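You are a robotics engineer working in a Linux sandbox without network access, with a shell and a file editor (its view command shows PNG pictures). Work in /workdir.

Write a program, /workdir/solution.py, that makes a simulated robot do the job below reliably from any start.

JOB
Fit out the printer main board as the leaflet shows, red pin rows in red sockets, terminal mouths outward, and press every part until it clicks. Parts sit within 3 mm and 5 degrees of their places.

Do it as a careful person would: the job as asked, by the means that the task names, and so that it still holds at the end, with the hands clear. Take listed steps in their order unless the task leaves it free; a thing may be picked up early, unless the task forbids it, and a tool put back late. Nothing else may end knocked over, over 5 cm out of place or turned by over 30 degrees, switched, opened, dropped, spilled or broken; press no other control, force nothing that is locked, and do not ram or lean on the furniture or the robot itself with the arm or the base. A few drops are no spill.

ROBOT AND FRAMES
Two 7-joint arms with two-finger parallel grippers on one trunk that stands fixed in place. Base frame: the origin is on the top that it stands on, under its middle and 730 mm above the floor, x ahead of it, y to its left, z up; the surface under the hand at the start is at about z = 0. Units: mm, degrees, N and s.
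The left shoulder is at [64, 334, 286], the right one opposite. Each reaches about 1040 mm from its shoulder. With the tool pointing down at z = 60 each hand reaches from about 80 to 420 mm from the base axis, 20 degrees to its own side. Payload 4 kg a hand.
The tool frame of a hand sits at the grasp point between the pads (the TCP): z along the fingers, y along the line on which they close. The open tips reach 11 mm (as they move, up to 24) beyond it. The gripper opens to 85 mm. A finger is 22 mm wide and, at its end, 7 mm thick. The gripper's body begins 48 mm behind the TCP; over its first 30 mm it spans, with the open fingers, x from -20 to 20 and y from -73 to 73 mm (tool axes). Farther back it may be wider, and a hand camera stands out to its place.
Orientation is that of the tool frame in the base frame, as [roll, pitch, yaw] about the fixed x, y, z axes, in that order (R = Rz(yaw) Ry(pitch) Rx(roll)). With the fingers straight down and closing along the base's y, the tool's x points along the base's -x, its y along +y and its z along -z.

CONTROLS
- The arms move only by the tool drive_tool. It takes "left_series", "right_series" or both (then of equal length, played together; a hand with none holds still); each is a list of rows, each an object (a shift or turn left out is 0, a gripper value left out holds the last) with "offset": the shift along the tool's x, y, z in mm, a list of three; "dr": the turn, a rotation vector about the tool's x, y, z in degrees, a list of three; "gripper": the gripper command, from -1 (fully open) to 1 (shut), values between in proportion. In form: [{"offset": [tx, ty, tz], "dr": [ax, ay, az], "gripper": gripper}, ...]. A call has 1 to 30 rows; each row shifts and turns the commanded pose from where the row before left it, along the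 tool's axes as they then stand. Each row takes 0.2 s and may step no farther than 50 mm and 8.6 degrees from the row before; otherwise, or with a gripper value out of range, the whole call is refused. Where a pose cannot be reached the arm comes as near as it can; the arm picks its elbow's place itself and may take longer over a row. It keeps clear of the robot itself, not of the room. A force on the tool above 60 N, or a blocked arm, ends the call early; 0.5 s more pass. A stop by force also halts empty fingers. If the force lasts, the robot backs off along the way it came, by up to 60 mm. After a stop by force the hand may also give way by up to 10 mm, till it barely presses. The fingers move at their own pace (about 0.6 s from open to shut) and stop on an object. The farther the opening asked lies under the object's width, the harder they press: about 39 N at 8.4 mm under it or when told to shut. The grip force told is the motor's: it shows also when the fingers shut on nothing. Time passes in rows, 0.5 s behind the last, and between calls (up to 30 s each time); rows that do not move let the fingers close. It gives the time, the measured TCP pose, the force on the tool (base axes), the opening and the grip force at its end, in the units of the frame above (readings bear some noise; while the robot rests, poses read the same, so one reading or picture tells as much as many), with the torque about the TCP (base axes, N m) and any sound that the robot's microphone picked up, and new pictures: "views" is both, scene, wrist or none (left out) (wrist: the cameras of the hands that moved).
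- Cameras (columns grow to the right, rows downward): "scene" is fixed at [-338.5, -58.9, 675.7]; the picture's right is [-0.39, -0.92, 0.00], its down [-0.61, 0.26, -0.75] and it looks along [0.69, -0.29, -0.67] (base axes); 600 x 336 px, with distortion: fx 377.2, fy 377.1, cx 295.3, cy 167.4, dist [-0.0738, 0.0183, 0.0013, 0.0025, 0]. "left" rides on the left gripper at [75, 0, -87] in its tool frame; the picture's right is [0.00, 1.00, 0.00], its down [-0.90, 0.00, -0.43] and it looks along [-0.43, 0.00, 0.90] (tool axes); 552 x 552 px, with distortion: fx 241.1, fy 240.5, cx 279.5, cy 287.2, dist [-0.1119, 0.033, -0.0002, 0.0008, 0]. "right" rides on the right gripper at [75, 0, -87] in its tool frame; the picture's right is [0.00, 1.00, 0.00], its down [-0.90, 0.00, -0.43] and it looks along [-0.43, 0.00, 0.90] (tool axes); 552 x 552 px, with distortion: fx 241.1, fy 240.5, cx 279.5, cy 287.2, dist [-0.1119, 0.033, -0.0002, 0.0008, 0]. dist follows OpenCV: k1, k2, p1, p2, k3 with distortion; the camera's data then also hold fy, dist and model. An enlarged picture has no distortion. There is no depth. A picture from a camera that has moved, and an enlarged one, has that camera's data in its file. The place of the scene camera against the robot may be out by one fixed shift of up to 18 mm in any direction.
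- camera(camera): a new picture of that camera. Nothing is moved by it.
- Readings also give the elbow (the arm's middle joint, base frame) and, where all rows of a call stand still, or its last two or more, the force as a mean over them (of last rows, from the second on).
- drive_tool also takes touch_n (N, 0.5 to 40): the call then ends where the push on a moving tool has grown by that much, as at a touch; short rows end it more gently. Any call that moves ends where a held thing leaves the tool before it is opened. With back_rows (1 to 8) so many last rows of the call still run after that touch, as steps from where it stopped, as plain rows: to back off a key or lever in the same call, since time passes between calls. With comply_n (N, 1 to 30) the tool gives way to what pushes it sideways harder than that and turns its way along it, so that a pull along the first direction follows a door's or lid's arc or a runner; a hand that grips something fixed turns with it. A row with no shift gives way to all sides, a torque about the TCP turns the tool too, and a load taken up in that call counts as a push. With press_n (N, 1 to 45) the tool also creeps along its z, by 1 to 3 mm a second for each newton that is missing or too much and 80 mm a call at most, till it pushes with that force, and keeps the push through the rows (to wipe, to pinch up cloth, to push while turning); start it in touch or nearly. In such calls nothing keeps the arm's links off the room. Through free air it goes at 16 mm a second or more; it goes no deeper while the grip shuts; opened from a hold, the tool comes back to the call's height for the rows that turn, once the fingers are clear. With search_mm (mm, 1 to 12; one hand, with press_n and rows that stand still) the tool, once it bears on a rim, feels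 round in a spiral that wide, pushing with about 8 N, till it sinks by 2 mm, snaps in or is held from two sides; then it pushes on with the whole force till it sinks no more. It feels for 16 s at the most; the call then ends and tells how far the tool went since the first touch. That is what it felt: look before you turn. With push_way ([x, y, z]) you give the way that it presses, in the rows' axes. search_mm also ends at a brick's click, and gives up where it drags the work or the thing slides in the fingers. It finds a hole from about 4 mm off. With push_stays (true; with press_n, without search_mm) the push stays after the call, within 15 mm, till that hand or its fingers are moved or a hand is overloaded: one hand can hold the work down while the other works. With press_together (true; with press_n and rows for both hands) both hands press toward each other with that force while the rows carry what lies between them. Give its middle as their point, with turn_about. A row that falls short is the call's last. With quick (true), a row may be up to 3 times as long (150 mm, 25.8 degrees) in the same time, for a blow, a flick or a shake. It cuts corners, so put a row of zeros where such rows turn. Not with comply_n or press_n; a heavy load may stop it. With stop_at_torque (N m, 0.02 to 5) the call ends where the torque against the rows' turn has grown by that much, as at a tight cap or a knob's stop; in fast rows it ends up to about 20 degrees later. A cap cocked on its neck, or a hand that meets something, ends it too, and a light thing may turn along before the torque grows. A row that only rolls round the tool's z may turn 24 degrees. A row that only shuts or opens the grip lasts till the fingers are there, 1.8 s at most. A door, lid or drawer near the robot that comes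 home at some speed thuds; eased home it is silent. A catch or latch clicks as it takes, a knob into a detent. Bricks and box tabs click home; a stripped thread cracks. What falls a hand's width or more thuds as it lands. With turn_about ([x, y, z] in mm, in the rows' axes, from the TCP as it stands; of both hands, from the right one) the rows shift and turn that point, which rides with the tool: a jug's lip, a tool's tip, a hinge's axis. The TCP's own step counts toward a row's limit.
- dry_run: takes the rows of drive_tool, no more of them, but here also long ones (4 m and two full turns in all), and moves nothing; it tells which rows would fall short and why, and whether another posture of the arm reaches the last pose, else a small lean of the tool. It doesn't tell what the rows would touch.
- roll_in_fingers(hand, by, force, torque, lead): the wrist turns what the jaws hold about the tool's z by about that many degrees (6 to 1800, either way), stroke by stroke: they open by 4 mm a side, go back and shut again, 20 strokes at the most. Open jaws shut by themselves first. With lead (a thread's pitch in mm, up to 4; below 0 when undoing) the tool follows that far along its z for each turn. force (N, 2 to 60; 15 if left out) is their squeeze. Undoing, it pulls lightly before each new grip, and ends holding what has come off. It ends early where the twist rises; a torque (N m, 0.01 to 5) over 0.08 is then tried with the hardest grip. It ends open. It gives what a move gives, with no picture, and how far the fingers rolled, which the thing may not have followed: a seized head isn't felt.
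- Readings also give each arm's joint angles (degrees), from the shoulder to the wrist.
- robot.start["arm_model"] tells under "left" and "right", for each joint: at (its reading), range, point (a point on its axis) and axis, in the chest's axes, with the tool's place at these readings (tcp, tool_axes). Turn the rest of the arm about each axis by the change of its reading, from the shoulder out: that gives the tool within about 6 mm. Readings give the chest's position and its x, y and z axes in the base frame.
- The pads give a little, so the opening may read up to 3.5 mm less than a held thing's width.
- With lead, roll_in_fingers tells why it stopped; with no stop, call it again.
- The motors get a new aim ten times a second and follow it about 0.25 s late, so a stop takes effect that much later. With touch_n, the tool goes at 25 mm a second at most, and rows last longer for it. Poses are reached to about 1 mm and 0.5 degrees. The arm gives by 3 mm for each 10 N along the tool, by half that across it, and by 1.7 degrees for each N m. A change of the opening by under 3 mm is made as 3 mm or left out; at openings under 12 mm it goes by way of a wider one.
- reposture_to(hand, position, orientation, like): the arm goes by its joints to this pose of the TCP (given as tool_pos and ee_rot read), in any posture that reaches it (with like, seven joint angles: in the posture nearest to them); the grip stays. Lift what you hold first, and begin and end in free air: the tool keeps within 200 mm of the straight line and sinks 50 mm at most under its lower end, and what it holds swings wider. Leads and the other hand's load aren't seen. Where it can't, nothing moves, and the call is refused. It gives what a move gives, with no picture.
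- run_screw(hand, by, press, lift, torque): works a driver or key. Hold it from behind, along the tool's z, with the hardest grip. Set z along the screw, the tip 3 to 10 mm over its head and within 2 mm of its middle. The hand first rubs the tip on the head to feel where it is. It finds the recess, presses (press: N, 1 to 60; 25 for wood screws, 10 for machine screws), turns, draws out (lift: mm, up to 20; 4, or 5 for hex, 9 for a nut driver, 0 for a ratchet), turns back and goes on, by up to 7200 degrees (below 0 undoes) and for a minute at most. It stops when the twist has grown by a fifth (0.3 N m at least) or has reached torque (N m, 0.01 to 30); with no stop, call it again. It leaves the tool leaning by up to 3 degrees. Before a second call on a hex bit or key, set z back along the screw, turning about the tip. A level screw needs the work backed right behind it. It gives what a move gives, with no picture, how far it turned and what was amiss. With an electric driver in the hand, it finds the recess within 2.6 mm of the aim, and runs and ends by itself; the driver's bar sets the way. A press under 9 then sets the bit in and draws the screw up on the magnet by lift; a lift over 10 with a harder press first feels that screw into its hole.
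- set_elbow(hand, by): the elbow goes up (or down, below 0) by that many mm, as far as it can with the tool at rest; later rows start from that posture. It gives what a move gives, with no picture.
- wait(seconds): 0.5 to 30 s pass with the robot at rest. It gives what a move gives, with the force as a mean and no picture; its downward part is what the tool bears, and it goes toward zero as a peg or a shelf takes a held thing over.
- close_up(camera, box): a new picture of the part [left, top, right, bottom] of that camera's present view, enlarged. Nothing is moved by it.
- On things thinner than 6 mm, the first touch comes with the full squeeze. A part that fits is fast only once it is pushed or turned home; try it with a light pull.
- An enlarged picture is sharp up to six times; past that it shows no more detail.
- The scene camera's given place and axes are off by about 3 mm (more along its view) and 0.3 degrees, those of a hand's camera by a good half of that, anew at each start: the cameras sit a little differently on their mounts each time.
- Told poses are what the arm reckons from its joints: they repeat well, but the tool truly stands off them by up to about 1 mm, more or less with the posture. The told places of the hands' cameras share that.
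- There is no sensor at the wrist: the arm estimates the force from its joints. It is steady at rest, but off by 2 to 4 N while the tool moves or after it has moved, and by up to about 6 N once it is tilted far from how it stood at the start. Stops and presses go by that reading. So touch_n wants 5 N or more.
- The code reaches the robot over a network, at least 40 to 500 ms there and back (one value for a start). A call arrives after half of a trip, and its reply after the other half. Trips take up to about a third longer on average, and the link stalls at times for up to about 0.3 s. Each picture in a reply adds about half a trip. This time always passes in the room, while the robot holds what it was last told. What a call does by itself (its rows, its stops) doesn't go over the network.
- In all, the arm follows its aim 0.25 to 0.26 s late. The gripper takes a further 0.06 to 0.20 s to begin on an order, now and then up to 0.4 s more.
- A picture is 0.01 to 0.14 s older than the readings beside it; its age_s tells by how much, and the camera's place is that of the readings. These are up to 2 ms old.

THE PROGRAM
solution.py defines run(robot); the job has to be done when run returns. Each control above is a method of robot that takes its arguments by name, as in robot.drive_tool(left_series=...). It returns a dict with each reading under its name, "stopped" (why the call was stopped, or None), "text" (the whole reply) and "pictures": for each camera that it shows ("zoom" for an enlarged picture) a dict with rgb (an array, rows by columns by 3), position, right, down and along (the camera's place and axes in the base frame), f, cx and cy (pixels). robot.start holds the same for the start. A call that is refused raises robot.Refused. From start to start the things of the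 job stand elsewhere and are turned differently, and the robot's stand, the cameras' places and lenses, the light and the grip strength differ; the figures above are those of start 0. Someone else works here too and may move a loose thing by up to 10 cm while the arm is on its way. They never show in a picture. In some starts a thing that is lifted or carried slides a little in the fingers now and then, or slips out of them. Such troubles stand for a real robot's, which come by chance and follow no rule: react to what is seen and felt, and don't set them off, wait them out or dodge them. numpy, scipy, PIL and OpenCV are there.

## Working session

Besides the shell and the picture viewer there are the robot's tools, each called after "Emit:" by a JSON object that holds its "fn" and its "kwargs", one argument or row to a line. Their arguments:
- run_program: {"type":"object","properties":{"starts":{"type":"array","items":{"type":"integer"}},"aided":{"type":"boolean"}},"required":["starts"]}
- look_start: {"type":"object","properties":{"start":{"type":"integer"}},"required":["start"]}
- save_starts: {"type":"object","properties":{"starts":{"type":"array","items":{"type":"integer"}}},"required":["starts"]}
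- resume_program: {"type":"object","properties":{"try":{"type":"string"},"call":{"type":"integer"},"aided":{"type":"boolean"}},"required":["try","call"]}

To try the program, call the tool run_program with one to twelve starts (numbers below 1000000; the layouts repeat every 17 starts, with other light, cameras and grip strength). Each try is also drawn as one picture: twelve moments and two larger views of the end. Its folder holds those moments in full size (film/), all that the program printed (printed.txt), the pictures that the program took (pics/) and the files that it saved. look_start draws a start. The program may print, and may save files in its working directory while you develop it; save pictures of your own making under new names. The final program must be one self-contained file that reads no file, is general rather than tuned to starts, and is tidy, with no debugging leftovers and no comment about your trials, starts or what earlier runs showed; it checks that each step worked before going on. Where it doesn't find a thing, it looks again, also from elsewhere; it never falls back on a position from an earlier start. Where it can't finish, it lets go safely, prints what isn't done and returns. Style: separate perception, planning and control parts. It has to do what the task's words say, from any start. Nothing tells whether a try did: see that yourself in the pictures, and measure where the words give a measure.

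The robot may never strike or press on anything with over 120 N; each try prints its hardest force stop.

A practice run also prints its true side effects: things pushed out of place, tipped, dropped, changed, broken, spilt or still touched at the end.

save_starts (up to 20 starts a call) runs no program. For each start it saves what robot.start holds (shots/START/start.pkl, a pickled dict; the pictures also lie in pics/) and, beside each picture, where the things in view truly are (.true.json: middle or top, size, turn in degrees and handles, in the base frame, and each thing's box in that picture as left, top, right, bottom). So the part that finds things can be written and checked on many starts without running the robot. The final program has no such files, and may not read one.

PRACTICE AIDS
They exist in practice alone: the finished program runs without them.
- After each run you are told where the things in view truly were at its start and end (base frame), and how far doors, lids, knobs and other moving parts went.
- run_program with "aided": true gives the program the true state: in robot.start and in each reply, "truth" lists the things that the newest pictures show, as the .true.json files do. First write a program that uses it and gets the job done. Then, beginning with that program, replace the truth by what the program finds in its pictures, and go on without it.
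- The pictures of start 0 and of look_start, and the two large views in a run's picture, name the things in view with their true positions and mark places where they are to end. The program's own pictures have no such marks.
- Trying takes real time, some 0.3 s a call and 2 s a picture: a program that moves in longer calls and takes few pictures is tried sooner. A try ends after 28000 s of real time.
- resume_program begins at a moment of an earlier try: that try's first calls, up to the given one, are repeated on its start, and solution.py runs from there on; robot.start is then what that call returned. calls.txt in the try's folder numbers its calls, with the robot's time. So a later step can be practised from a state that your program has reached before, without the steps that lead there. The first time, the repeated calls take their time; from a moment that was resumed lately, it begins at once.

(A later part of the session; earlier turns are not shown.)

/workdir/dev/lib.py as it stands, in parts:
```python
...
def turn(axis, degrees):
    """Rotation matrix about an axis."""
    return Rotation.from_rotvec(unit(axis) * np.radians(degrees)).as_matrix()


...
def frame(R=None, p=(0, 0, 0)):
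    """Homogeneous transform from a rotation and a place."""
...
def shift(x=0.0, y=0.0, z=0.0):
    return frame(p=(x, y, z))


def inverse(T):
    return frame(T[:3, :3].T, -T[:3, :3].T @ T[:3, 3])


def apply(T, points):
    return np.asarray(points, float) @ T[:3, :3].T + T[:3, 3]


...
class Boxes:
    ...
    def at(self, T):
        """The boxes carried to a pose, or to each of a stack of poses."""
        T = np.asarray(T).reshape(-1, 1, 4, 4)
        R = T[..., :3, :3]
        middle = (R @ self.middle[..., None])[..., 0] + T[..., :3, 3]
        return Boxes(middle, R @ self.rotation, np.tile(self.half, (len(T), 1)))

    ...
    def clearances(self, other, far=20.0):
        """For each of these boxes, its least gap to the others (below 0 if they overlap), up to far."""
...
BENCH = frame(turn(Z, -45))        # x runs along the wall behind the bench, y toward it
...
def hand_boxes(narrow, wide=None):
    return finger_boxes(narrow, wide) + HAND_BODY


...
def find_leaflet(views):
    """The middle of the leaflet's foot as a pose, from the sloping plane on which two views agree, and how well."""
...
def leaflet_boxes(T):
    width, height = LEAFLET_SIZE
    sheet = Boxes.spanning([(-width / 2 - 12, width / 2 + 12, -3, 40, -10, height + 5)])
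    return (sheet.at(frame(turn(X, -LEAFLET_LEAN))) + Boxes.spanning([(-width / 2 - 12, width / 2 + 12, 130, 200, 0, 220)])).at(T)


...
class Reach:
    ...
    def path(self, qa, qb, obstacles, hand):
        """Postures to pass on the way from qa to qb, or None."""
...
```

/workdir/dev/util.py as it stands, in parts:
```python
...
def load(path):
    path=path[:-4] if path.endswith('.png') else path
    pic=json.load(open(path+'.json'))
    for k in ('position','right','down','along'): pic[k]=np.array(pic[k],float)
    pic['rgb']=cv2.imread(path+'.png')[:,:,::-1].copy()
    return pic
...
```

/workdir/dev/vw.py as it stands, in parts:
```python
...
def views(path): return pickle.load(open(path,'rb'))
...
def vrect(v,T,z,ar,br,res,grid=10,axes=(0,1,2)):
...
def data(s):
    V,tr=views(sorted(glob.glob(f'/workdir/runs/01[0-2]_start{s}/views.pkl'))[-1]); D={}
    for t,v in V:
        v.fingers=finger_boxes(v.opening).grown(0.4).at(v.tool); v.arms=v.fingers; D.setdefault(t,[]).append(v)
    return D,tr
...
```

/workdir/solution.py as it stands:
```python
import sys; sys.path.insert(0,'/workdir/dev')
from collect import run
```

```bash
cd /workdir && cat dev/collect.py dev/vw.py dev/t_surv.py dev/fake.py dev/build.py; ls runs | tail -30; ls shots
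```

```text
import sys; sys.path.insert(0,'/workdir/dev')
from explore import *
def bench(u,v,z=0): return apply(BENCH,[u,v,z])
def run(robot):
    t0=time.time(); w=World(); c=Crew(robot,w); L,R=c.arms['left'],c.arms['right']; V=[]; truth={}
    def note(r):
        for t in r.get('truth') or []: truth[t['name'],tuple(t['centre'])]=t
    note(robot.start)
    call=c.link.call
    def call2(*a,**k):
        r=call(*a,**k); note(r); return r
    c.link.call=call2
    def keep(tag,v): 
        a=c.arms[v.hand]; v.reading=a.pose; v.aim=a.aim; V.append((tag,v)); return v
    c.rise(L); c.rise(R)
    def station(a,u,v,yaw,lean):
        T=frame(pointing_down(yaw,lean),bench(u,v,SURVEY_HEIGHT+10)); q,_=a.reach.postures(T,c.obstacles(a),a.posture); c.travel(a,q[0])
    c.park(L)
    station(R,540,-10,225,0)
    keep('survey',R.look(bench(540,-40,10),220)); keep('survey',R.look(bench(330,-40,10),220))
    station(L,360,100,225,0); keep('leaf',L.look(bench(380,220,100),290))
    station(L,250,70,225,0); keep('leaf',L.look(bench(380,220,100),290))
    station(L,190,-10,225,0); keep('survey',L.look(bench(150,-40,10),220)); keep('survey',L.look(bench(380,-40,10),220))
    w.unexplored=Boxes(); w.leaflet=truth_world({'truth':list(truth.values())})
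    b=[np.array(t['centre'],float) for t in truth.values() if t['name']=='printer main board'][0]-10*Z
    def parts(side):
        return sorted([t for t in truth.values() if t['name'] not in('printer main board','small work board','main board leaflet') and (apply(inverse(BENCH),t['centre'])[0]>400)==side],key=lambda t:apply(inverse(BENCH),t['centre'])[0])
    for a,side in((L,False),(R,True)):
        a.set_opening(25); keep('fingers',a.look(apply(a.pose,[0,0,5]),32)); a.set_opening(85)
        vs=[]
        for d,s in((220,25),(260,35),(190,40),(220,10)):
            try: vs.append(keep('board',c.look(b,90,d,vs,[a],s)))
            except Setback as e: print(e)
        for t in parts(side):
            vs=[]; big=t['name']=='fan bridge'
            for k in range(2):
                try: vs.append(keep((t['name'],tuple(t['centre'])),c.look(np.array(t['centre'],float),100 if big else 36,220 if big else 165,vs)))
                except Setback as e: print(t['name'],e)
    pickle.dump((V,list(truth.values())),open('views.pkl','wb'))
    print('done',len(V),round(time.time()-t0),c.link.readings['t'],round(time.process_time()))
import sys; sys.path.insert(0,'/workdir/dev')
import lib; from lib import *
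import pickle
from sheet import sheet
def views(path): return pickle.load(open(path,'rb'))
np.set_printoptions(precision=2,suppress=True,linewidth=170)
def vrect(v,T,z,ar,br,res,grid=10,axes=(0,1,2)):
    a=np.arange(ar[0],ar[1],res);b=np.arange(br[1],br[0],-res)
    aa,bb=np.meshgrid(a,b); P=np.zeros(aa.shape+(3,)); P[...,axes[0]]=aa;P[...,axes[1]]=bb;P[...,axes[2]]=z
    uv=v.project(apply(T,P)).astype(np.float32)
    im=cv2.remap(v.rgb[:,:,::-1].copy(),uv[...,0],uv[...,1],cv2.INTER_CUBIC)
    im=(255*(im/255.)**0.75).astype(np.uint8)
    if grid:
        o=im.copy()
        for x in np.arange(np.ceil(ar[0]/grid)*grid,ar[1],grid):
            c=int(round((x-ar[0])/res)); cv2.line(o,(c,0),(c,im.shape[0]),(255,0,255),1)
        for y in np.arange(np.ceil(br[0]/grid)*grid,br[1],grid):
            c=int(round((br[1]-y)/res)); cv2.line(o,(0,c),(im.shape[1],c),(255,0,255),1)
        im=cv2.addWeighted(im,0.65,o,0.35,0)
        for x in np.arange(np.ceil(ar[0]/grid)*grid,ar[1],grid):
            cv2.putText(im,'%g'%x,(int((x-ar[0])/res)-8,10),0,0.35,(0,0,255),1)
        for y in np.arange(np.ceil(br[0]/grid)*grid,br[1],grid):
            cv2.putText(im,'%g'%y,(0,int((br[1]-y)/res)+4),0,0.35,(0,0,255),1)
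    return im
def tri(obs):
    A=np.zeros((3,3));b=np.zeros(3)
    for v,px in obs:
        d=v.rays(np.array(px,float)); M=np.eye(3)-np.outer(d,d); A+=M;b+=M@v.eye
    P=np.linalg.solve(A,b)
    return P,[np.round(v.project(P)-px,1).tolist() for v,px in obs]
import glob
def data(s):
    V,tr=views(sorted(glob.glob(f'/workdir/runs/01[0-2]_start{s}/views.pkl'))[-1]); D={}
    for t,v in V:
        v.fingers=finger_boxes(v.opening).grown(0.4).at(v.tool); v.arms=v.fingers; D.setdefault(t,[]).append(v)
    return D,tr
STARTS=[s for s in range(17) if s!=9]
def eul(T): return Rotation.from_matrix(T[:3,:3]).as_euler('xyz',degrees=True)
def show(S,T,v,zoom=2,reach=0.6,found=True,blockers=Boxes()):
    im=cv2.resize((255*(v.rgb[:,:,::-1]/255.)**0.7).astype(np.uint8),None,fx=zoom,fy=zoom,interpolation=cv2.INTER_CUBIC)
    o=Outline(S,T,v,reach,v.fingers+blockers)
    if not len(o.points): return im
    for p,q,w in zip((v.project(apply(T,o.points))+0.5)*zoom-0.5,(o.pixels+0.5)*zoom-0.5,o.weights):
        cv2.circle(im,tuple(np.round(p*16).astype(int)),8,(255,0,255),-1,cv2.LINE_AA,4)
        if found and w>0.25: cv2.circle(im,tuple(np.round(q*16).astype(int)),int(8+8*w),(0,255,255),-1,cv2.LINE_AA,4)
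    return im
from vw import *
import time
cal={}
for s in map(int,sys.argv[1:]):
    D,tr=data(s); tt={t['name']:t for t in tr}; t0=time.time()
    T,sh=find_work_board(D['survey']); w=tt['small work board']; t1=time.time()
    L,ag=find_leaflet(D['leaf']); l=[t for t in tr if 'leaflet' in t['name'] and not t['tilt']]; t2=time.time()
    e=[np.append(apply(inverse(L),x['centre'])[:2],eul(L)[2]-x['yaw']) for x in l]
    known=cell_boxes()+leaflet_boxes(L)
    leads=[d for v in D['survey'] for d in find_leads(v,known) if d.colour==RED]; P=np.array([d.place for d in leads]); A=np.array([d.area for d in leads])
    near=np.linalg.norm(P[:,None]-P,axis=2)<65; i=(near@A).argmax(); guess=np.average(P[near[i]],axis=0,weights=A[near[i]])
    vs=[v for v in D['survey'] if v.inside(v.project(guess),40)]
    b=recognise(BOARD,vs,guess); tb=tt['printer main board']; t3=time.time()
    print(s,'work',(T[:2,3]-w['centre'][:2]),round(eul(T)[2]-w['yaw'],1),'%.2f'%sh,'| leaf',*e,'%.3f'%ag,'| board',apply(b.pose,[0,0,26.5])-tb['centre'],eul(b.pose),'%.2f %.2f'%(b.match,b.support),end=' ')
    for h in HANDS:
        E,f=calibrate([v for v in D['board'] if v.hand==h],b.pose); cal[s,h]=(E,f.pose); print('%.1f %.2f'%(f.pose[2,3],f.support),end=' ')
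    print('t %.0f %.0f %.0f %.0f'%(t1-t0,t2-t1,t3-t2,time.time()-t3),flush=True)
pickle.dump(cal,open('dev/cal_%s.pkl'%sys.argv[1],'wb'))
import sys; sys.path.insert(0,'/workdir/dev')
from lib import *
import pickle,json,glob
class Fake:
    """kinematic stand-in for dry checks"""
    class Refused(Exception): pass
    def __init__(s,n):
        s.start=pickle.load(open(f'/workdir/shots/{n}/start.pkl','rb')); th={}
        for f in glob.glob(f'/workdir/shots/{n}/pics/*.true.json'):
            for t in json.load(open(f))['things']: th[t['name'],tuple(t['centre'])]=t
        s.start['truth']=list(th.values()); s.r={k:v for k,v in s.start.items() if k not in('pictures',)}; s.r.update(stopped=None,text='')
        s.reach={h:Reach(Kinematics(s.start['arm_model'][h],np.array(s.start['chest position']))) for h in HANDS}; s.n=0
    def set(s,h,q):
        T=s.reach[h].kin.forward(q)[2][0]; s.r[h+'_joint angles']=np.degrees(q); s.r[h+'_tool_pos']=T[:3,3]; s.r[h+'_ee_rot']=Rotation.from_matrix(T[:3,:3]).as_euler('xyz',degrees=True)
    def T(s,h): return frame(Rotation.from_euler('xyz',s.r[h+'_ee_rot'],degrees=True).as_matrix(),s.r[h+'_tool_pos'])
    def reposture_to(s,hand,position,orientation,like): s.n+=1; s.set(hand,np.radians(like)); return dict(s.r)
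    def drive_tool(s,**k):
        for h in HANDS:
            for row in k.get(h+'_series',[]):
                if 'gripper' in row: s.r[h+'_finger_gap']=42.5*(1-row['gripper'])
                if 'offset' in row:
                    T=s.T(h)@frame(Rotation.from_rotvec(row['dr'],degrees=True).as_matrix(),row['offset']); s.set(h,s.reach[h].follow(np.radians(s.r[h+'_joint angles']),T))
        return dict(s.r)
    def close_up(s,camera,box):
        C=s.T(camera)@CAMERA_MOUNT
        return {'text':'','pictures':{'zoom':dict(rgb=np.zeros((8,8,3),np.uint8),f=500,cx=4,cy=4,position=C[:3,3],right=C[:3,0],down=C[:3,1],along=C[:3,2])}}
import glob,sys
src=''.join(open(f).read() for f in sorted(glob.glob('/workdir/src/*.py')))
open('/workdir/dev/lib.py','w').write(src)
if len(sys.argv)>1: open('/workdir/solution.py','w').write(src)
002_start1
003_start0
004_start0
005_start0
005_start11
005_start13
005_start16
005_start6
005_start7
006_start0
007_start0
008_start0
009_start0
010_start13
010_start6
011_start0
011_start1
011_start10
011_start11
011_start12
011_start2
011_start3
011_start4
011_start5
011_start7
011_start8
011_start9
012_start14
012_start15
012_start16
0
1
10
11
12
13
14
15
16
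2
3
4
5
6
7
8
9
```

```bash
cd /workdir && ls runs/011_start0 runs/011_start0/pics | head -70; cat dev/explore.py; cat runs/011_start0/calls.txt | head -10; python3 - <<'E'
import json,glob
t=json.load(open(glob.glob('shots/0/pics/*scene.true.json')[0]))
print(t.keys())
for x in t['things']: print(x)
E
```

```text
runs/011_start0:
calls.txt
film
film.png
pics
printed.txt
solution.py
views.pkl

runs/011_start0/pics:
000_left.json
000_left.png
000_right.json
000_right.png
000_scene.json
000_scene.png
005_zoom.json
005_zoom.png
006_zoom.json
006_zoom.png
010_zoom.json
010_zoom.png
012_zoom.json
012_zoom.png
014_zoom.json
014_zoom.png
015_zoom.json
015_zoom.png
018_zoom.json
018_zoom.png
023_zoom.json
023_zoom.png
025_zoom.json
025_zoom.png
028_zoom.json
028_zoom.png
032_zoom.json
032_zoom.png
035_zoom.json
035_zoom.png
040_zoom.json
040_zoom.png
042_zoom.json
042_zoom.png
048_zoom.json
048_zoom.png
050_zoom.json
050_zoom.png
054_zoom.json
054_zoom.png
056_zoom.json
056_zoom.png
059_zoom.json
059_zoom.png
061_zoom.json
061_zoom.png
064_zoom.json
064_zoom.png
066_zoom.json
066_zoom.png
069_zoom.json
069_zoom.png
071_zoom.json
071_zoom.png
074_zoom.json
074_zoom.png
076_zoom.json
076_zoom.png
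078_zoom.json
078_zoom.png
import sys; sys.path.insert(0,'/workdir/dev')
from lib import *
import pickle,time
np.set_printoptions(precision=1,suppress=True,linewidth=150)
def truth_world(start):
    T=start['truth']; W=cell_boxes()+Boxes.spanning([(-2000,2000,-2000,2000,-50,0)])
    for t in T:
        P=frame(turn(Z,t['yaw']),t['centre'])
        if t['name']=='main board leaflet':
            W+=Boxes.spanning([(-215,215,-5,60,0,315)]).at(P@shift(0,-96,-133)@frame(turn(X,-30))).grown(10)
        elif t['name'] in('printer main board','small work board','fan bridge'):
            W+=Boxes(t['centre'],P[:3,:3],np.array(t['size'])/2+3)
        else: W+=Boxes(t['centre'],np.eye(3),[20,20,16])
    return W
def camera_at(P,yaw,lean,dist,off=15):
    R=pointing_down(yaw,lean); d=np.array([-np.sin(np.radians(off)),0,np.cos(np.radians(off))])
    return frame(R,np.array(P,float)-R@(CAMERA_MOUNT[:3,3]+dist*d))
class Ex:
    def __init__(s,robot):
        s.link=Link(robot); s.arms={h:Arm(s.link,h) for h in HANDS}; s.W=truth_world(robot.start); s.views=[]
    def obst(s,h):
        o=s.arms['left' if h=='right' else 'right']
        return s.W+o.reach.body(o.posture,o.opening)
    def go(s,h,T):
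        a=s.arms[h]; O=s.obst(h); hand=hand_boxes(a.opening)
        if hand.at(T).clearances(O+a.reach.base).min()<10: return False
        q,c=a.reach.postures(T,O,a.posture)
        for qq in q[:3]:
            t=time.time(); way=a.reach.path(a.posture,qq,O,hand); dt=time.time()-t
            if way:
                for w in way:
                    t0=s.link.readings['t']
                    try: a.swing(w)
                    except Setback as e: print(e); return False
                    dq=np.degrees(np.abs(a.posture-w).max())
                    if dq>3: print('posture off',np.degrees(w),np.degrees(a.posture))
                if dt>0.5 or len(way)>1: print('path',len(way),round(dt,2))
                return True
            print('no path',dt)
        return False
    def shots(s,h,tag,P,radius,dist,combos,maxn=99):
        n=0
        for yaw,lean,off in combos:
            if n<maxn and s.go(h,camera_at(P,yaw,lean,dist,off)):
                a=s.arms[h]; v=a.look(P,radius); s.views.append((tag,h,v)); n+=1
                D=inverse(a.pose)@v.tool
                print(tag,h,yaw,lean,off,'tool-aim',(inverse(a.aim)@a.pose)[:3,3],'cam-tool',D[:3,3],'q',np.degrees(a.posture).round())
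    def save(s): pickle.dump(s.views,open('views.pkl','wb'))
1 1.6 s drive_tool
2 4.0 s reposture_to
3 5.9 s reposture_to
4 6.1 s close_up
5 6.4 s close_up
6 9.6 s reposture_to
7 13.4 s reposture_to
8 13.6 s close_up
9 15.7 s reposture_to
10 15.9 s close_up
dict_keys(['time_s', 'things'])
{'name': 'printer main board', 'centre': [263.0, -249.0, 39.0], 'size': [164.0, 108.0, 53.0], 'yaw': -45.0, 'tilt': 0, 'foot_top_z': [12.0, 65.0], 'box': [238, 160, 307, 230]}
{'name': 'stepper driver', 'centre': [228.0, -79.0, 19.0], 'size': [15.0, 20.0, 22.0], 'yaw': -162.0, 'tilt': 104, 'foot_top_z': [9.0, 29.0], 'box': [203, 222, 214, 234]}
{'name': 'stepper driver', 'centre': [211.0, -18.0, 7.0], 'size': [15.0, 20.0, 22.0], 'yaw': -24.0, 'tilt': 104, 'foot_top_z': [-3.0, 17.0], 'box': [178, 240, 189, 251]}
{'name': 'stepper driver', 'centre': [209.0, -110.0, 23.0], 'size': [15.0, 20.0, 22.0], 'yaw': -45.0, 'tilt': 0, 'foot_top_z': [12.0, 34.0], 'box': [218, 224, 229, 236]}
{'name': 'stepper driver', 'centre': [35.0, -202.0, 11.0], 'size': [15.0, 20.0, 22.0], 'yaw': 105.0, 'tilt': 180, 'foot_top_z': [0.0, 22.0], 'box': [286, 277, 298, 289]}
{'name': 'stepper driver', 'centre': [169.0, 15.0, 11.0], 'size': [15.0, 20.0, 22.0], 'yaw': 43.0, 'tilt': 0, 'foot_top_z': [0.0, 22.0], 'box': [170, 259, 178, 270]}
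{'name': 'radio module', 'centre': [105.0, -28.0, 19.0], 'size': [26.0, 34.0, 13.0], 'yaw': -9.0, 'tilt': 0, 'foot_top_z': [12.0, 25.0], 'box': [194, 273, 207, 289]}
{'name': 'board fuse', 'centre': [205.0, -341.0, 14.0], 'size': [19.0, 6.0, 19.0], 'yaw': -173.0, 'tilt': 87, 'foot_top_z': [11.0, 18.0], 'box': [313, 200, 324, 208]}
{'name': 'board fuse', 'centre': [327.0, -176.0, 14.0], 'size': [19.0, 6.0, 19.0], 'yaw': 143.0, 'tilt': 90, 'foot_top_z': [11.0, 17.0], 'box': [232, 186, 242, 192]}
{'name': 'terminal block', 'centre': [303.0, -386.0, 19.0], 'size': [24.0, 13.0, 21.0], 'yaw': 43.0, 'tilt': 90, 'foot_top_z': [12.0, 25.0], 'box': [313, 167, 324, 176]}
{'name': 'terminal block', 'centre': [339.0, -335.0, 19.0], 'size': [14.0, 13.0, 21.0], 'yaw': -79.0, 'tilt': 90, 'foot_top_z': [12.0, 25.0], 'box': [291, 164, 299, 173]}
{'name': 'fan bridge', 'centre': [81.0, -180.0, 26.0], 'size': [164.0, 48.0, 9.0], 'yaw': -45.0, 'tilt': 0, 'foot_top_z': [21.0, 30.0], 'box': [244, 231, 300, 304]}
{'name': 'driver fan', 'centre': [227.0, -397.0, 15.0], 'size': [40.0, 40.0, 14.0], 'yaw': -52.0, 'tilt': 24, 'foot_top_z': [0.0, 31.0]}
{'name': 'main board leaflet', 'centre': [470.0, -93.0, 133.0], 'size': [420.0, 193.0, 265.0], 'yaw': -50.0, 'tilt': 0, 'foot_top_z': [0.0, 265.0], 'box': [98, 41, 265, 235]}
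{'name': 'small work board', 'centre': [247.0, -247.0, 11.0], 'size': [520.0, 220.0, 21.0], 'yaw': -45.0, 'tilt': 0, 'foot_top_z': [0.0, 21.0], 'box': [176, 134, 327, 318]}
```

View /workdir/start0/pics/000_scene.png

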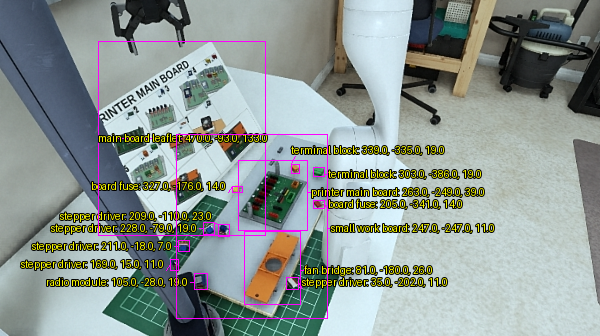

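```bash
cd /workdir && export OMP_NUM_THREADS=1 && cat dev/sheet.py && cat > dev/t_leaf.py <<'E'
from vw import *
ims=[]
for s in (0,3,5,12):
    D,tr=data(s); L,ag=find_leaflet(D['leaf']); l=[t for t in tr if 'leaflet' in t['name']]
    print(s,[apply(inverse(L),x['centre']) for x in l],apply(inverse(BENCH),L[:3,3]))
    for v in D['leaf']+D['survey'][:1]:
        ims.append(vrect(v,L@frame(turn(X,-30)),0,(-330,330),(-20,340),1.6,100,(0,2,1)))
cv2.imwrite('dev/o.png',np.vstack([np.hstack(ims[i:i+3]) for i in range(0,12,3)]))
E
python3 dev/t_leaf.py
```

```text
import sys,cv2,numpy as np,os
def sheet(files,out,cols=3,rot=False,size=552):
    ims=[]
    for f in files:
        im=cv2.imread(f) if isinstance(f,str) else f
        if rot: im=im[::-1,::-1].copy()
        s=size/max(im.shape[:2]); im=cv2.resize(im,None,fx=s,fy=s,interpolation=cv2.INTER_AREA if s<1 else cv2.INTER_CUBIC)
        c=np.zeros((size,size,3),np.uint8); c[:im.shape[0],:im.shape[1]]=im[:size,:size]
        if isinstance(f,str): cv2.putText(c,os.path.basename(f)[:-4],(3,14),0,0.5,(255,0,255),1)
        ims.append(c)
    while len(ims)%cols: ims.append(np.zeros_like(ims[0]))
    cv2.imwrite(out,np.vstack([np.hstack(ims[i:i+cols]) for i in range(0,len(ims),cols)]))
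if __name__=='__main__':
    a=sys.argv[1:]; rot='-r' in a; a=[x for x in a if x!='-r']
    cols=3;size=552
    for x in list(a):
        if x.startswith('-c'): cols=int(x[2:]); a.remove(x)
        if x.startswith('-s'): size=int(x[2:]); a.remove(x)
    sheet(a[1:],a[0],cols,rot,size)
0 [array([  8.98,  95.4 , 133.  ])] [384.14 171.78   0.  ]
3 [array([ 37.33,  94.07, 133.  ]), array([ 22.65,  75.37, 146.  ]), array([ 23.89, 100.18, 133.  ])] [402.79 135.1    0.  ]
5 [array([ 30.57, 101.57, 133.  ])] [331.1 149.8   0. ]
12 [array([ 19.13, 103.36, 133.  ]), array([ 334.13,  -24.3 , -228.  ])] [374.96 163.71   0.  ]
```

View /workdir/dev/o.png

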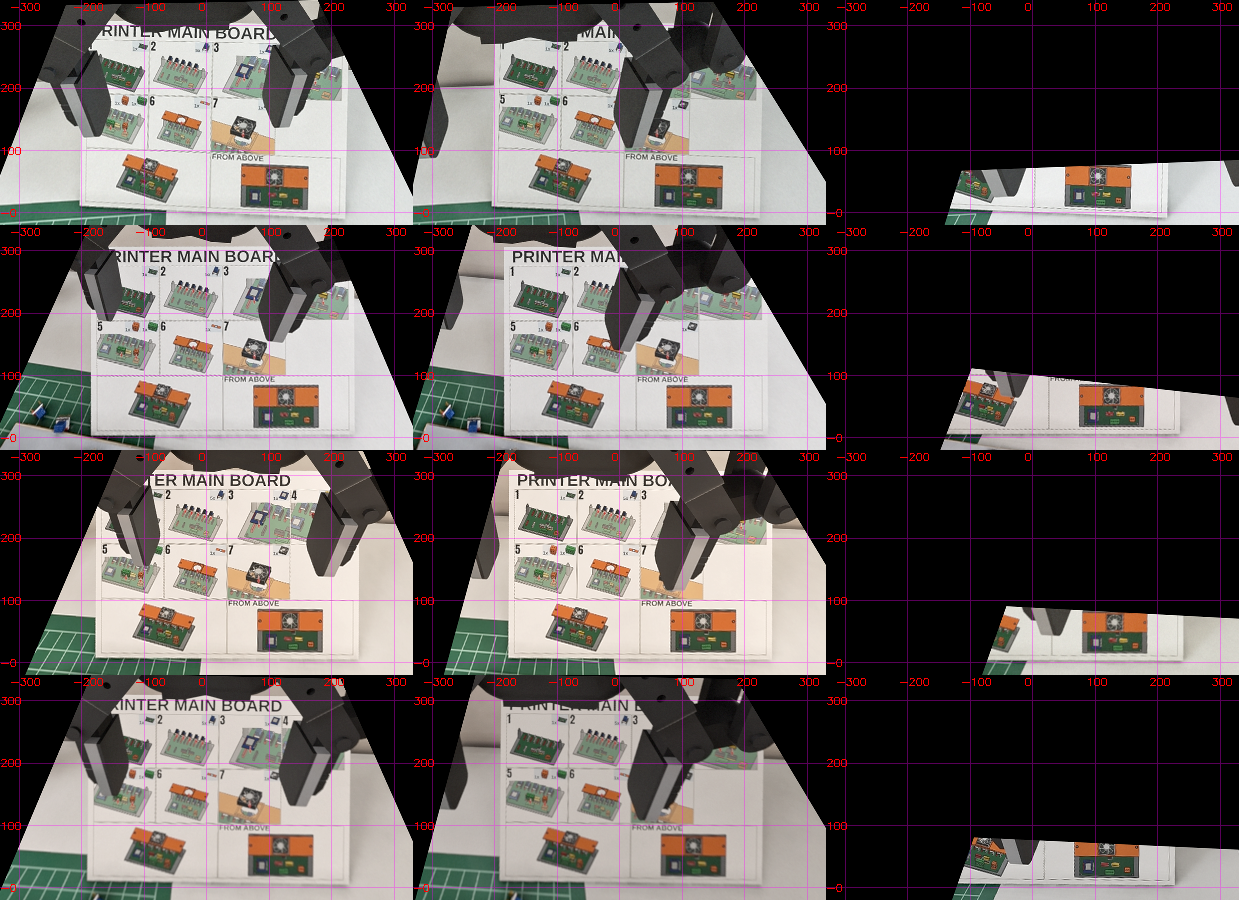

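```bash
cd /workdir && tail -3 runs/011_start12/printed.txt; tail -3 runs/011_start3/printed.txt; python3 - <<'E'
import sys; sys.path.insert(0,'dev')
from vw import *
for s in (3,12):
    D,tr=data(s)
    for t in tr:
        if 'leaflet' in t['name']: print(s,t,apply(inverse(BENCH),t['centre']))
E
ls runs/011_start12/film; python3 dev/sheet.py dev/o.png -c4 -s360 runs/011_start12/film/*.png
```

```text
done 42 522 188.2 15
done 46 623 238.0 14
3 {'name': 'main board leaflet', 'centre': [467.0, -137.0, 133.0], 'size': [420.0, 193.0, 265.0], 'yaw': -42.0, 'tilt': 0, 'foot_top_z': [0.0, 265.0]} [427.09 233.35 133.  ]
3 {'name': 'main board leaflet', 'centre': [444.0, -143.0, 146.0], 'size': [420.0, 193.0, 265.0], 'yaw': -37.0, 'tilt': 10, 'foot_top_z': [0.0, 293.0]} [415.07 212.84 146.  ]
3 {'name': 'main board leaflet', 'centre': [460.0, -124.0, 133.0], 'size': [420.0, 193.0, 265.0], 'yaw': -37.0, 'tilt': 0, 'foot_top_z': [0.0, 265.0]} [412.95 237.59 133.  ]
12 {'name': 'main board leaflet', 'centre': [464.0, -85.0, 133.0], 'size': [420.0, 193.0, 265.0], 'yaw': -42.0, 'tilt': 0, 'foot_top_z': [0.0, 265.0]} [388.2  267.99 133.  ]
12 {'name': 'gearbox leaflet', 'centre': [614.0, -390.0, -228.0], 'size': [420.0, 193.0, 265.0], 'yaw': -45.0, 'tilt': 0, 'foot_top_z': [-361.0, -96.0]} [ 709.94  158.39 -228.  ]
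00_0s.png
01_13s.png
02_26s.png
03_48s.png
04_65s.png
05_77s.png
06_95s.png
07_111s.png
08_133s.png
09_157s.png
10_178s.png
11_188s.png
```

View /workdir/runs/011_start3/film.png

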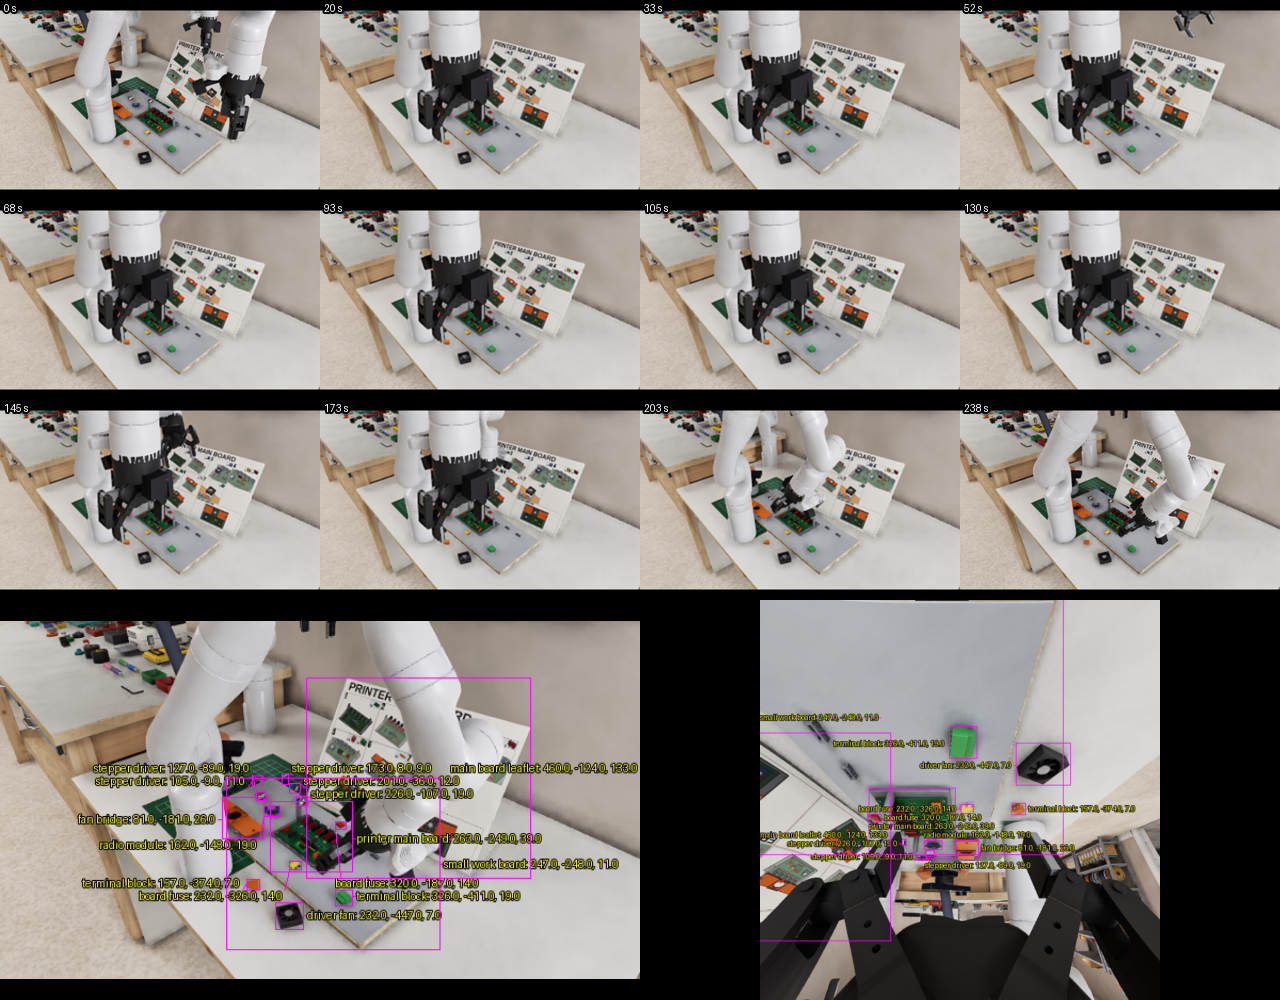

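```bash
cd /workdir && python3 - <<'E'
import sys; sys.path.insert(0,'dev')
from vw import *
V,tr=views('runs/011_start3/views.pkl')
print([ (i,t['name'],t['centre']) for i,t in enumerate(tr) if i>12])
D,tr=data(3); L,_=find_leaflet(D['leaf']); L=L@shift(37)
lb=leaflet_boxes(L)
for t,v in V:
    print(t if isinstance(t,str) else t[0],v.hand,apply(inverse(BENCH),v.tool[:3,3]),'%.0f'%hand_boxes(85).at(v.tool).clearances(lb,100).min())
E
head -30 runs/011_start3/calls.txt | tr '\n' ';'; cat runs/011_start3/pics/010_zoom.json | head -c 600
```

```text
[(13, 'main board leaflet', [467.0, -137.0, 133.0]), (14, 'small work board', [247.0, -247.0, 11.0]), (15, 'stepper driver', [105.0, -9.0, 11.0]), (16, 'board fuse', [320.0, -187.0, 14.0]), (17, 'fan bridge', [81.0, -181.0, 26.0]), (18, 'main board leaflet', [444.0, -143.0, 146.0]), (19, 'small work board', [247.0, -248.0, 11.0]), (20, 'main board leaflet', [460.0, -124.0, 133.0]), (21, 'orange cloth', [-98.0, 137.0, 18.0])]
survey right [539.92 -10.21 345.01] 100
survey right [540.15 -10.29 345.01] 100
leaf left [361.21 100.1  345.  ] 100
leaf left [251.09  70.02 345.32] 100
survey left [191.29  -9.75 344.91] 100
survey left [191.29  -9.75 344.91] 100
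fingers left [191.29  -9.75 344.81] 100
board left [380.21 -20.35 131.92] 100
board left [307.33  10.33 199.87] 100
board left [368.86  19.53 145.9 ] 68
board left [372.18  -5.51 154.29] 100
stepper driver left [138.74 -30.16  83.71] 100
stepper driver left [ 80.91 196.99  43.6 ] 41
stepper driver left [180.85  10.66  83.34] 76
stepper driver left [ 81.18 195.94  43.06] 41
stepper driver left [175.09  29.1   81.94] 69
stepper driver left [ 85.09 128.14 108.2 ] 69
stepper driver left [146.56  27.06  74.84] 59
stepper driver left [269.2   27.26  91.72] 69
stepper driver left [168.52   2.34  84.65] 80
stepper driver left [136.59 117.15 111.36] 46
fan bridge left [155.24 -51.77 129.32] 100
fan bridge left [321.51   9.45 104.85] 91
fan bridge left [322.27   8.71 104.86] 91
fan bridge left [150.92 -70.19 128.92] 100
radio module left [212.81  10.75  75.07] 70
radio module left [335.9   10.36  92.06] 91
stepper driver left [236.17  51.92 118.  ] 91
stepper driver left [236.85  64.93 139.61] 54
board fuse left [358.56  75.9  134.37] 57
board fuse left [359.04  62.44 112.98] 90
board fuse left [359.72  61.77 113.02] 91
board fuse left [350.11  77.73 135.03] 64
terminal block left [ 376.76 -106.71  111.4 ] 100
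terminal block right [ 413.7  -175.59   51.83] 100
board fuse right [494.78  -8.97  87.51] 100
board fuse right [389.18 -66.91 112.22] 100
fingers right [389.14 -66.98 112.21] 100
board right [392.83   9.65 169.79] 100
board right [362.49  64.78 167.3 ] 83
board right [337.45  24.22 116.04] 73
board right [371.45  25.01 154.69] 100
driver fan right [ 596.01 -152.05   80.17] 100
driver fan right [ 480.72 -157.43  104.72] 100
terminal block right [522.08 -65.67 117.24] 100
terminal block right [515.92 -60.36 116.91] 100
1 1.8 s drive_tool;2 3.0 s drive_tool;3 4.2 s drive_tool;4 6.4 s reposture_to;5 8.1 s reposture_to;6 8.2 s close_up;7 8.3 s close_up;8 10.9 s reposture_to;9 14.4 s reposture_to;10 14.5 s close_up;11 16.5 s reposture_to;12 16.5 s close_up;13 18.1 s reposture_to;14 18.4 s close_up;15 18.5 s close_up;16 19.7 s drive_tool;17 19.8 s close_up;18 21.2 s drive_tool;19 23.9 s reposture_to;20 26.1 s reposture_to;21 26.2 s close_up;22 30.4 s reposture_to;23 33.1 s reposture_to;24 33.2 s close_up;25 35.2 s reposture_to;26 38.9 s reposture_to;27 41.7 s reposture_to;28 41.8 s close_up;29 46.4 s reposture_to;30 46.5 s close_up;cat: runs/011_start3/pics/010_zoom.json: No such file or directory
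```

```bash
cd /workdir && for r in 006 007 008 009; do echo == $r; wc runs/${r}_start0/printed.txt; done; grep -l touch_n runs/00*/solution.py dev/*.py; cut -c1-220 runs/009_start0/printed.txt | head -50
```

```text
== 006
  28  621 3344 runs/006_start0/printed.txt
== 007
  52  962 7418 runs/007_start0/printed.txt
== 008
  128  1701 10173 runs/008_start0/printed.txt
== 009
  74 1182 5919 runs/009_start0/printed.txt
runs/008_start0/solution.py
True
board left 135 0 10 tool-aim [-0.4  0.6 -1.1] cam-tool [ 0.6 -0.3  0.1] q [ 66.  54. -10.  48.   8.  79. 152.]
board left 225 0 10 tool-aim [ 0.   0.1 -0.1] cam-tool [0.2 0.6 0.2] q [72. 46. 11. 64. -8. 71. 73.]
board left 315 0 10 tool-aim [-0.  -0.4 -0.2] cam-tool [-1.2 -0.  -0.2] q [ 77.  44.  11.  69.  -8.  68. -22.]
board left 45 -20 25 tool-aim [ 0.5  0.3 -0.1] cam-tool [-0.8 -0.8 -0.1] q [ 61.  44.  10.  78. -32.  60. -82.]
path 2 0.02
board left 135 -20 25 tool-aim [0.7 0.4 0.2] cam-tool [ 0.2 -0.3 -0.4] q [  72.   35.  -12.   98. -147.  -35.  -60.]
posture off [  83.2   30.2  -10.   118.8 -118.3  -26.    78.6] [  80.9   30.5  -13.1  119.  -116.2  -27.2   76.7]
board left 315 25 -10 tool-aim [ 0.3 -0.4 -0.2] cam-tool [-1.3  0.1 -0.8] q [  81.   30.  -13.  119. -116.  -27.   77.]
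path 3 0.19
board_sock left 135 0 5 tool-aim [ 0.6 -0.4 -0. ] cam-tool [ 0.3 -0.1  0.2] q [ 63.  59. -10.  48.   9.  74. 154.]
board_sock left 225 0 5 tool-aim [ 0.6  0.2 -0.2] cam-tool [-0.2  0.3 -0.1] q [67. 47.  7. 73. -6. 61. 76.]
posture off [ 70.5  63.7   0.   36.    0.   80.3 154.5] [ 69.6  63.7  -3.3  36.    3.   80.3 153.2]
board_front left 135 0 5 tool-aim [ 0.1 -0.4 -0. ] cam-tool [ 0.6 -0.  -0.1] q [ 70.  64.  -3.  36.   3.  80. 153.]
board_front left 225 0 5 tool-aim [ 0.4 -0.4  0.2] cam-tool [-0.3  0.9 -0.3] q [72. 50.  8. 66. -7. 65. 72.]
path 2 0.02
radio left 90 0 0 tool-aim [-0.2 -0.4  0.2] cam-tool [ 0.4 -0.9 -0.1] q [ 57.  39. -41. 104.  33.  49. 156.]
path 2 0.06
radio left 0 -15 30 tool-aim [-0.6 -0.4  0.3] cam-tool [-0.9 -0.6 -0.2] q [ 74.  32.   9. 117. 152. -41. 137.]
radio left 315 -15 30 tool-aim [0.5 0.2 0.6] cam-tool [-1.4  0.1  0.1] q [ 80.  37.   8. 105. 165. -52. 163.]
posture off [ 74.5  10.   20.2 107.3 116.4 -32.4 129.3] [ 69.7   9.8  14.4 107.2 117.9 -31.2 128.1]
posture off [82.5 30.9  0.  93.9  0.  55.2 52.5] [80.  31.  -3.6 94.1  2.1 54.8 50.9]
path 2 0.23
bridge left 225 0 5 tool-aim [-0.1 -0.4  0.8] cam-tool [-0.3  1.1 -0. ] q [80. 31. -4. 94.  2. 55. 51.]
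path 3 0.02
bridge left 315 0 5 tool-aim [-0.6  0.   0.8] cam-tool [-1.1  0.1 -0.9] q [ 97.  30.   8.  95.  -5.  55. -43.]
bridge left 45 -20 25 tool-aim [ 0.2 -0.3  0.3] cam-tool [-0.9 -1.1 -0.3] q [ 79.  30.  11. 109. -39.  39. -85.]
bridge left 225 20 10 tool-aim [0.5 0.6 0.5] cam-tool [-0.1  0.5 -0.1] q [ 67.  28.  -2. 110. -29.  38.  88.]
driver_up left 135 0 0 tool-aim [ 0.2  0.6 -0.1] cam-tool [ 0.4 -0.4 -0.3] q [ 57.  32. -13. 112.  11.  37. 148.]
posture off [ 56.5  18.9  -1.3 117.1  75.3   5.2 134.5] [ 53.9  19.   -4.7 116.9  75.4   6.6 134.5]
path 4 0.03
driver_up left 45 -20 30 tool-aim [ 0.2 -0.3  0.6] cam-tool [-0.9 -1.1 -0.3] q [ 54.  30.   7. 134. 122. -28. 142.]
path 3 0.13
driver_up left 315 -20 30 tool-aim [ 0.4  0.1 -0.3] cam-tool [-1.1 -0.1  0.2] q [ 69.  40.   8. 105. -13.  55.  -7.]
path 2 0.03
driver_down left 45 -20 30 tool-aim [0.2 0.1 0.4] cam-tool [-1.  -1.4 -0. ] q [ 86.  39.   8. 107. -47.  31. -85.]
path 3 0.65
driver_down left 135 -20 30 tool-aim [ 0.4 -0.6 -0.1] cam-tool [-0.1 -0.2 -0.2] q [  76.   51.  -48.  103. -108.  -56. -117.]
posture off [ 59.   23.1  22.4 111.  -34.5  67.4  69.5] [ 55.7  22.8  18.1 111.1 -33.3  66.4  68.4]
posture off [ 66.2  -7.3  20.  108.6   2.5  78.2  88.1] [ 63.2  -7.1  17.8 108.6   1.9  78.2  89. ]
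path 3 0.53
True
fan right 135 0 0 tool-aim [ 0.7  0.1 -0.3] cam-tool [ 0.1  0.3 -0.2] q [  12.   18.   51.  139.  -27.   32. -164.]
path 3 0.02
fan right 225 0 0 tool-aim [-0.5  0.4 -0.3] cam-tool [-0.6  0.5 -0.1] q [ -60.   34.  -78.  141. -129.  -45.  -13.]
path 2 0.04
fan right 45 -20 30 tool-aim [-0.4 -0.2  0.2] cam-tool [-0.1 -0.8 -0.3] q [   8.   25.    1.  138. -159.  -35. -162.]
path 2 0.02
fan right 315 -20 30 tool-aim [-0.3  0.1  0.3] cam-tool [-1.  -0.4 -0. ] q [-32.  28.   1. 130.  -7.  42.  -6.]
fan right 45 20 -20 tool-aim [-0.1  0.3 -0.3] cam-tool [ 0.4 -0.9  0.3] q [-135.   48.  -59.  141.   48.   33.   81.]
```

```bash
cd /workdir && cat runs/008_start0/solution.py | cut -c1-200; grep -n -i -A14 "touch" runs/008_start0/printed.txt | cut -c1-260 | head -70
```

```text
import sys; sys.path.insert(0,'/workdir/dev')
from util import *
import lib
def run(robot):
    b=Bot(robot); s=robot.start
    def show(tag):
        r=b.r; print(tag,r['t'],r['right_tool_pos'],r['right_ee_rot'],r['right_contact_force'],r['right_finger_gap'],r['right_finger_force'],r['stopped'])
    def d(rows,tag,**kw):
        b.r=robot.drive_tool(right_series=rows,**kw); show(tag)
    b.go('right',[440,-480,150],down(180)); show('at')
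    d([{}],'zero'); d([{}]*5,'zero5')
    for i in range(4): d([{'offset':[0.2,0,0]}],'+.2x')
    for i in range(4): d([{'offset':[-0.2,0,0]}],'-.2x')
    for i in range(3): d([{'offset':[0,0.5,0]}],'+.5y')
    for i in range(3): d([{'offset':[0,-0.5,0]}],'-.5y')
    for i in range(2): d([{'offset':[0,0,20]}],'+20z')
    d([{'offset':[0,0,-20]}]*2,'-40z')
    d([{'offset':[0,0,2]}]*20,'+40z slow')
    for g in (20,17,15,14,9,12,20):
        d([{'gripper':1-g/42.5}],'gap %g'%g)
    for lean in (0,-40,40):
        b.go('right',[470,-490,70],down(180)@ry(lean)); b.go('right',[470,-490,32],down(180)@ry(lean))
        p,R=pose(b.r,'right')
        for i in range(14):
            d([{'offset':(R.T@[0,0,-1.]).tolist()},{},{}],'lean %d down'%lean)
            if b.r['right_contact_force'][2]>12: break
        b.go('right',[470,-490,70],down(180)@ry(lean))
    b.go('right',[470,-490,70],down(180)); b.go('right',[470,-490,35],down(180))
    d([{'offset':[0,0,1]}]*20,'touch',touch_n=6); print(b.r['text'])
    d([{}]*3,'press',press_n=20); print(b.r['text'])
    d([{}]*3,'after')
    d([{'offset':[0,0,-10]}],'up10')
    print(robot.dry_run(right_series=[{'offset':[0,0,-60]},{'offset':[300,150,0]},{'offset':[100,0,0]}])['text'])
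    print(robot.dry_run(right_series=[{'offset':[0,0,-60]},{'offset':[-400,0,0]}])['text'])
80:touch 103.8 [469.8, -490.3, 24.4] [-179.9, 0.0, -179.8] [-1.4, -0.6, 0.7] 20.5 0.2 stopped in row 14 (right hand): the force on the tool changed by as much as was asked; the commanded pose now lies on the row's line, as far along as the tool got
81-t: 103.8
82-left_tool_pos: [454.0, -75.7, 359.2]
83-left_ee_rot: [180.0, 0.0, -179.9]
84-left_contact_force: [-0.1, 0.0, -0.9]
85-left_torque: [-0.05, -0.08, 0.01]
86-left_finger_gap: 85.2
87-left_finger_force: 0.1
88-left_joint angles: [45.9, 37.3, 0.5, 44.0, -0.3, 98.8, 134.4]
89-left_elbow: [240.9, 150.8, 620.9]
90-right_tool_pos: [469.8, -490.3, 24.4]
91-right_ee_rot: [-179.9, 0.0, -179.8]
92-right_contact_force: [-1.4, -0.6, 0.7]
93-right_torque: [0.1, -0.15, 0.15]
94-right_finger_gap: 20.5
```

```bash
cd /workdir && sed -n '36,52p;95,128p' runs/008_start0/printed.txt | cut -c1-200 | grep -v "^left_"
```

```text
lean 0 down 41.6 [469.3, -489.0, 27.6] [-180.0, 0.0, 180.0] [-0.2, 0.4, 0.8] 20.5 0.0 None
lean 0 down 42.9 [469.5, -489.4, 26.4] [-180.0, 0.0, 180.0] [0.0, 0.6, 1.0] 20.5 0.0 None
lean 0 down 44.2 [469.5, -489.3, 25.4] [-180.0, 0.0, 180.0] [0.0, 0.4, 0.6] 20.5 0.0 None
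lean 0 down 45.5 [469.5, -489.0, 24.5] [-180.0, 0.0, 180.0] [0.0, 0.2, 0.3] 20.5 0.1 None
lean 0 down 46.8 [469.8, -489.1, 24.3] [-179.9, 0.1, 180.0] [0.3, 0.2, 2.1] 20.5 0.1 None
lean 0 down 48.3 [469.8, -489.2, 24.3] [-179.9, 0.1, 180.0] [-0.6, 0.4, 5.2] 20.5 0.1 None
lean 0 down 49.6 [469.8, -489.2, 24.2] [-179.9, 0.1, 180.0] [-1.3, 0.7, 7.4] 20.5 0.0 None
lean 0 down 50.9 [469.8, -489.2, 24.2] [-179.9, 0.1, 180.0] [-1.8, 0.9, 9.5] 20.5 0.1 None
lean 0 down 52.2 [469.8, -489.2, 24.2] [-179.9, 0.1, 180.0] [-2.4, 1.0, 11.7] 20.5 0.1 None
lean 0 down 53.5 [469.8, -489.2, 24.2] [-179.9, 0.1, 180.0] [-3.0, 1.2, 13.8] 20.5 0.3 None
right go [ 470 -490   70] -> [ 469.3 -490.7   64.6] ang err 0.0 None [-12.3, 36.6, 13.5, 106.9, -13.1, 38.0, -146.4]
right go [ 470 -490   70] -> [ 470.2 -490.    70.2] ang err 0.3 None [-69.9, 48.3, -46.0, 139.6, -11.5, -29.7, -123.8]
right go [ 470 -490   32] -> [ 470.  -489.6   31.3] ang err 0.4 None [-68.3, 57.1, -43.1, 140.1, -8.0, -38.1, -121.8]
lean -40 down 59.0 [470.5, -489.8, 30.4] [180.0, 40.3, 179.9] [-0.5, -1.0, -1.4] 20.5 0.0 None
lean -40 down 60.2 [470.5, -489.7, 29.2] [180.0, 40.3, 179.9] [-0.5, -1.0, -1.2] 20.5 0.1 None
lean -40 down 61.5 [470.4, -489.7, 28.2] [180.0, 40.3, 179.9] [0.1, -1.2, -1.6] 20.5 0.0 None
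lean -40 down 62.8 [470.6, -489.8, 27.2] [180.0, 40.3, 179.9] [0.1, -1.0, -1.5] 20.5 0.0 None
right_finger_force: 0.2
right_joint angles: [-7.6, 42.2, 20.5, 108.2, -24.8, 33.9, -135.8]
right_elbow: [341.2, -373.0, 596.2]
right joints allow a turn about the tool's z of: [70.0, -360.0]
chest position: [-0.1, 0.2, 285.8]
chest axes: [[1.0, 0.0, 0.0], [0.0, 1.0, 0.0], [0.0, 0.0, 1.0]]
stopped in row 14 (right hand): the force on the tool changed by as much as was asked; the commanded pose now lies on the row's line, as far along as the tool got
press 105.1 [469.7, -490.5, 24.3] [-179.9, 0.1, -179.8] [-5.7, 1.0, 21.1] 20.8 1.1 None
t: 105.1
right_tool_pos: [469.7, -490.5, 24.3]
right_ee_rot: [-179.9, 0.1, -179.8]
right_contact_force: [-5.7, 1.0, 21.1]
right_mean force: [-5.53, 0.71, 16.89]
right_torque: [0.18, 0.02, 0.17]
right_finger_gap: 20.8
right_finger_force: 1.1
right_joint angles: [-7.7, 42.2, 20.4, 108.3, -25.0, 33.7, -135.5]
right_elbow: [340.9, -373.9, 596.0]
right joints allow a turn about the tool's z of: [70.0, -360.0]
chest position: [-0.2, 0.3, 285.8]
chest axes: [[1.0, 0.0, 0.0003], [0.0, 1.0, -0.0003], [-0.0003, 0.0003, 1.0]]
after 106.4 [469.7, -490.5, 24.3] [-179.9, 0.1, -179.8] [-5.7, 0.8, 21.3] 20.8 0.9 None
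up10 107.3 [469.3, -490.2, 24.4] [-179.9, 0.0, -179.9] [-1.4, -0.3, 0.1] 20.5 0.0 None
right hand would fall short: row 2, 3 (row 2: joint 4 at its end (1 is at the shoulder); short by 112.0 mm and 0.0 degrees; no clear posture reaches the last pose from here)
right hand would fall short: row 2 (row 2: joint 4 at its end (1 is at the shoulder); short by 100.0 mm and 0.0 degrees; no clear posture reaches the last pose from here; it does with the tool turned 
```

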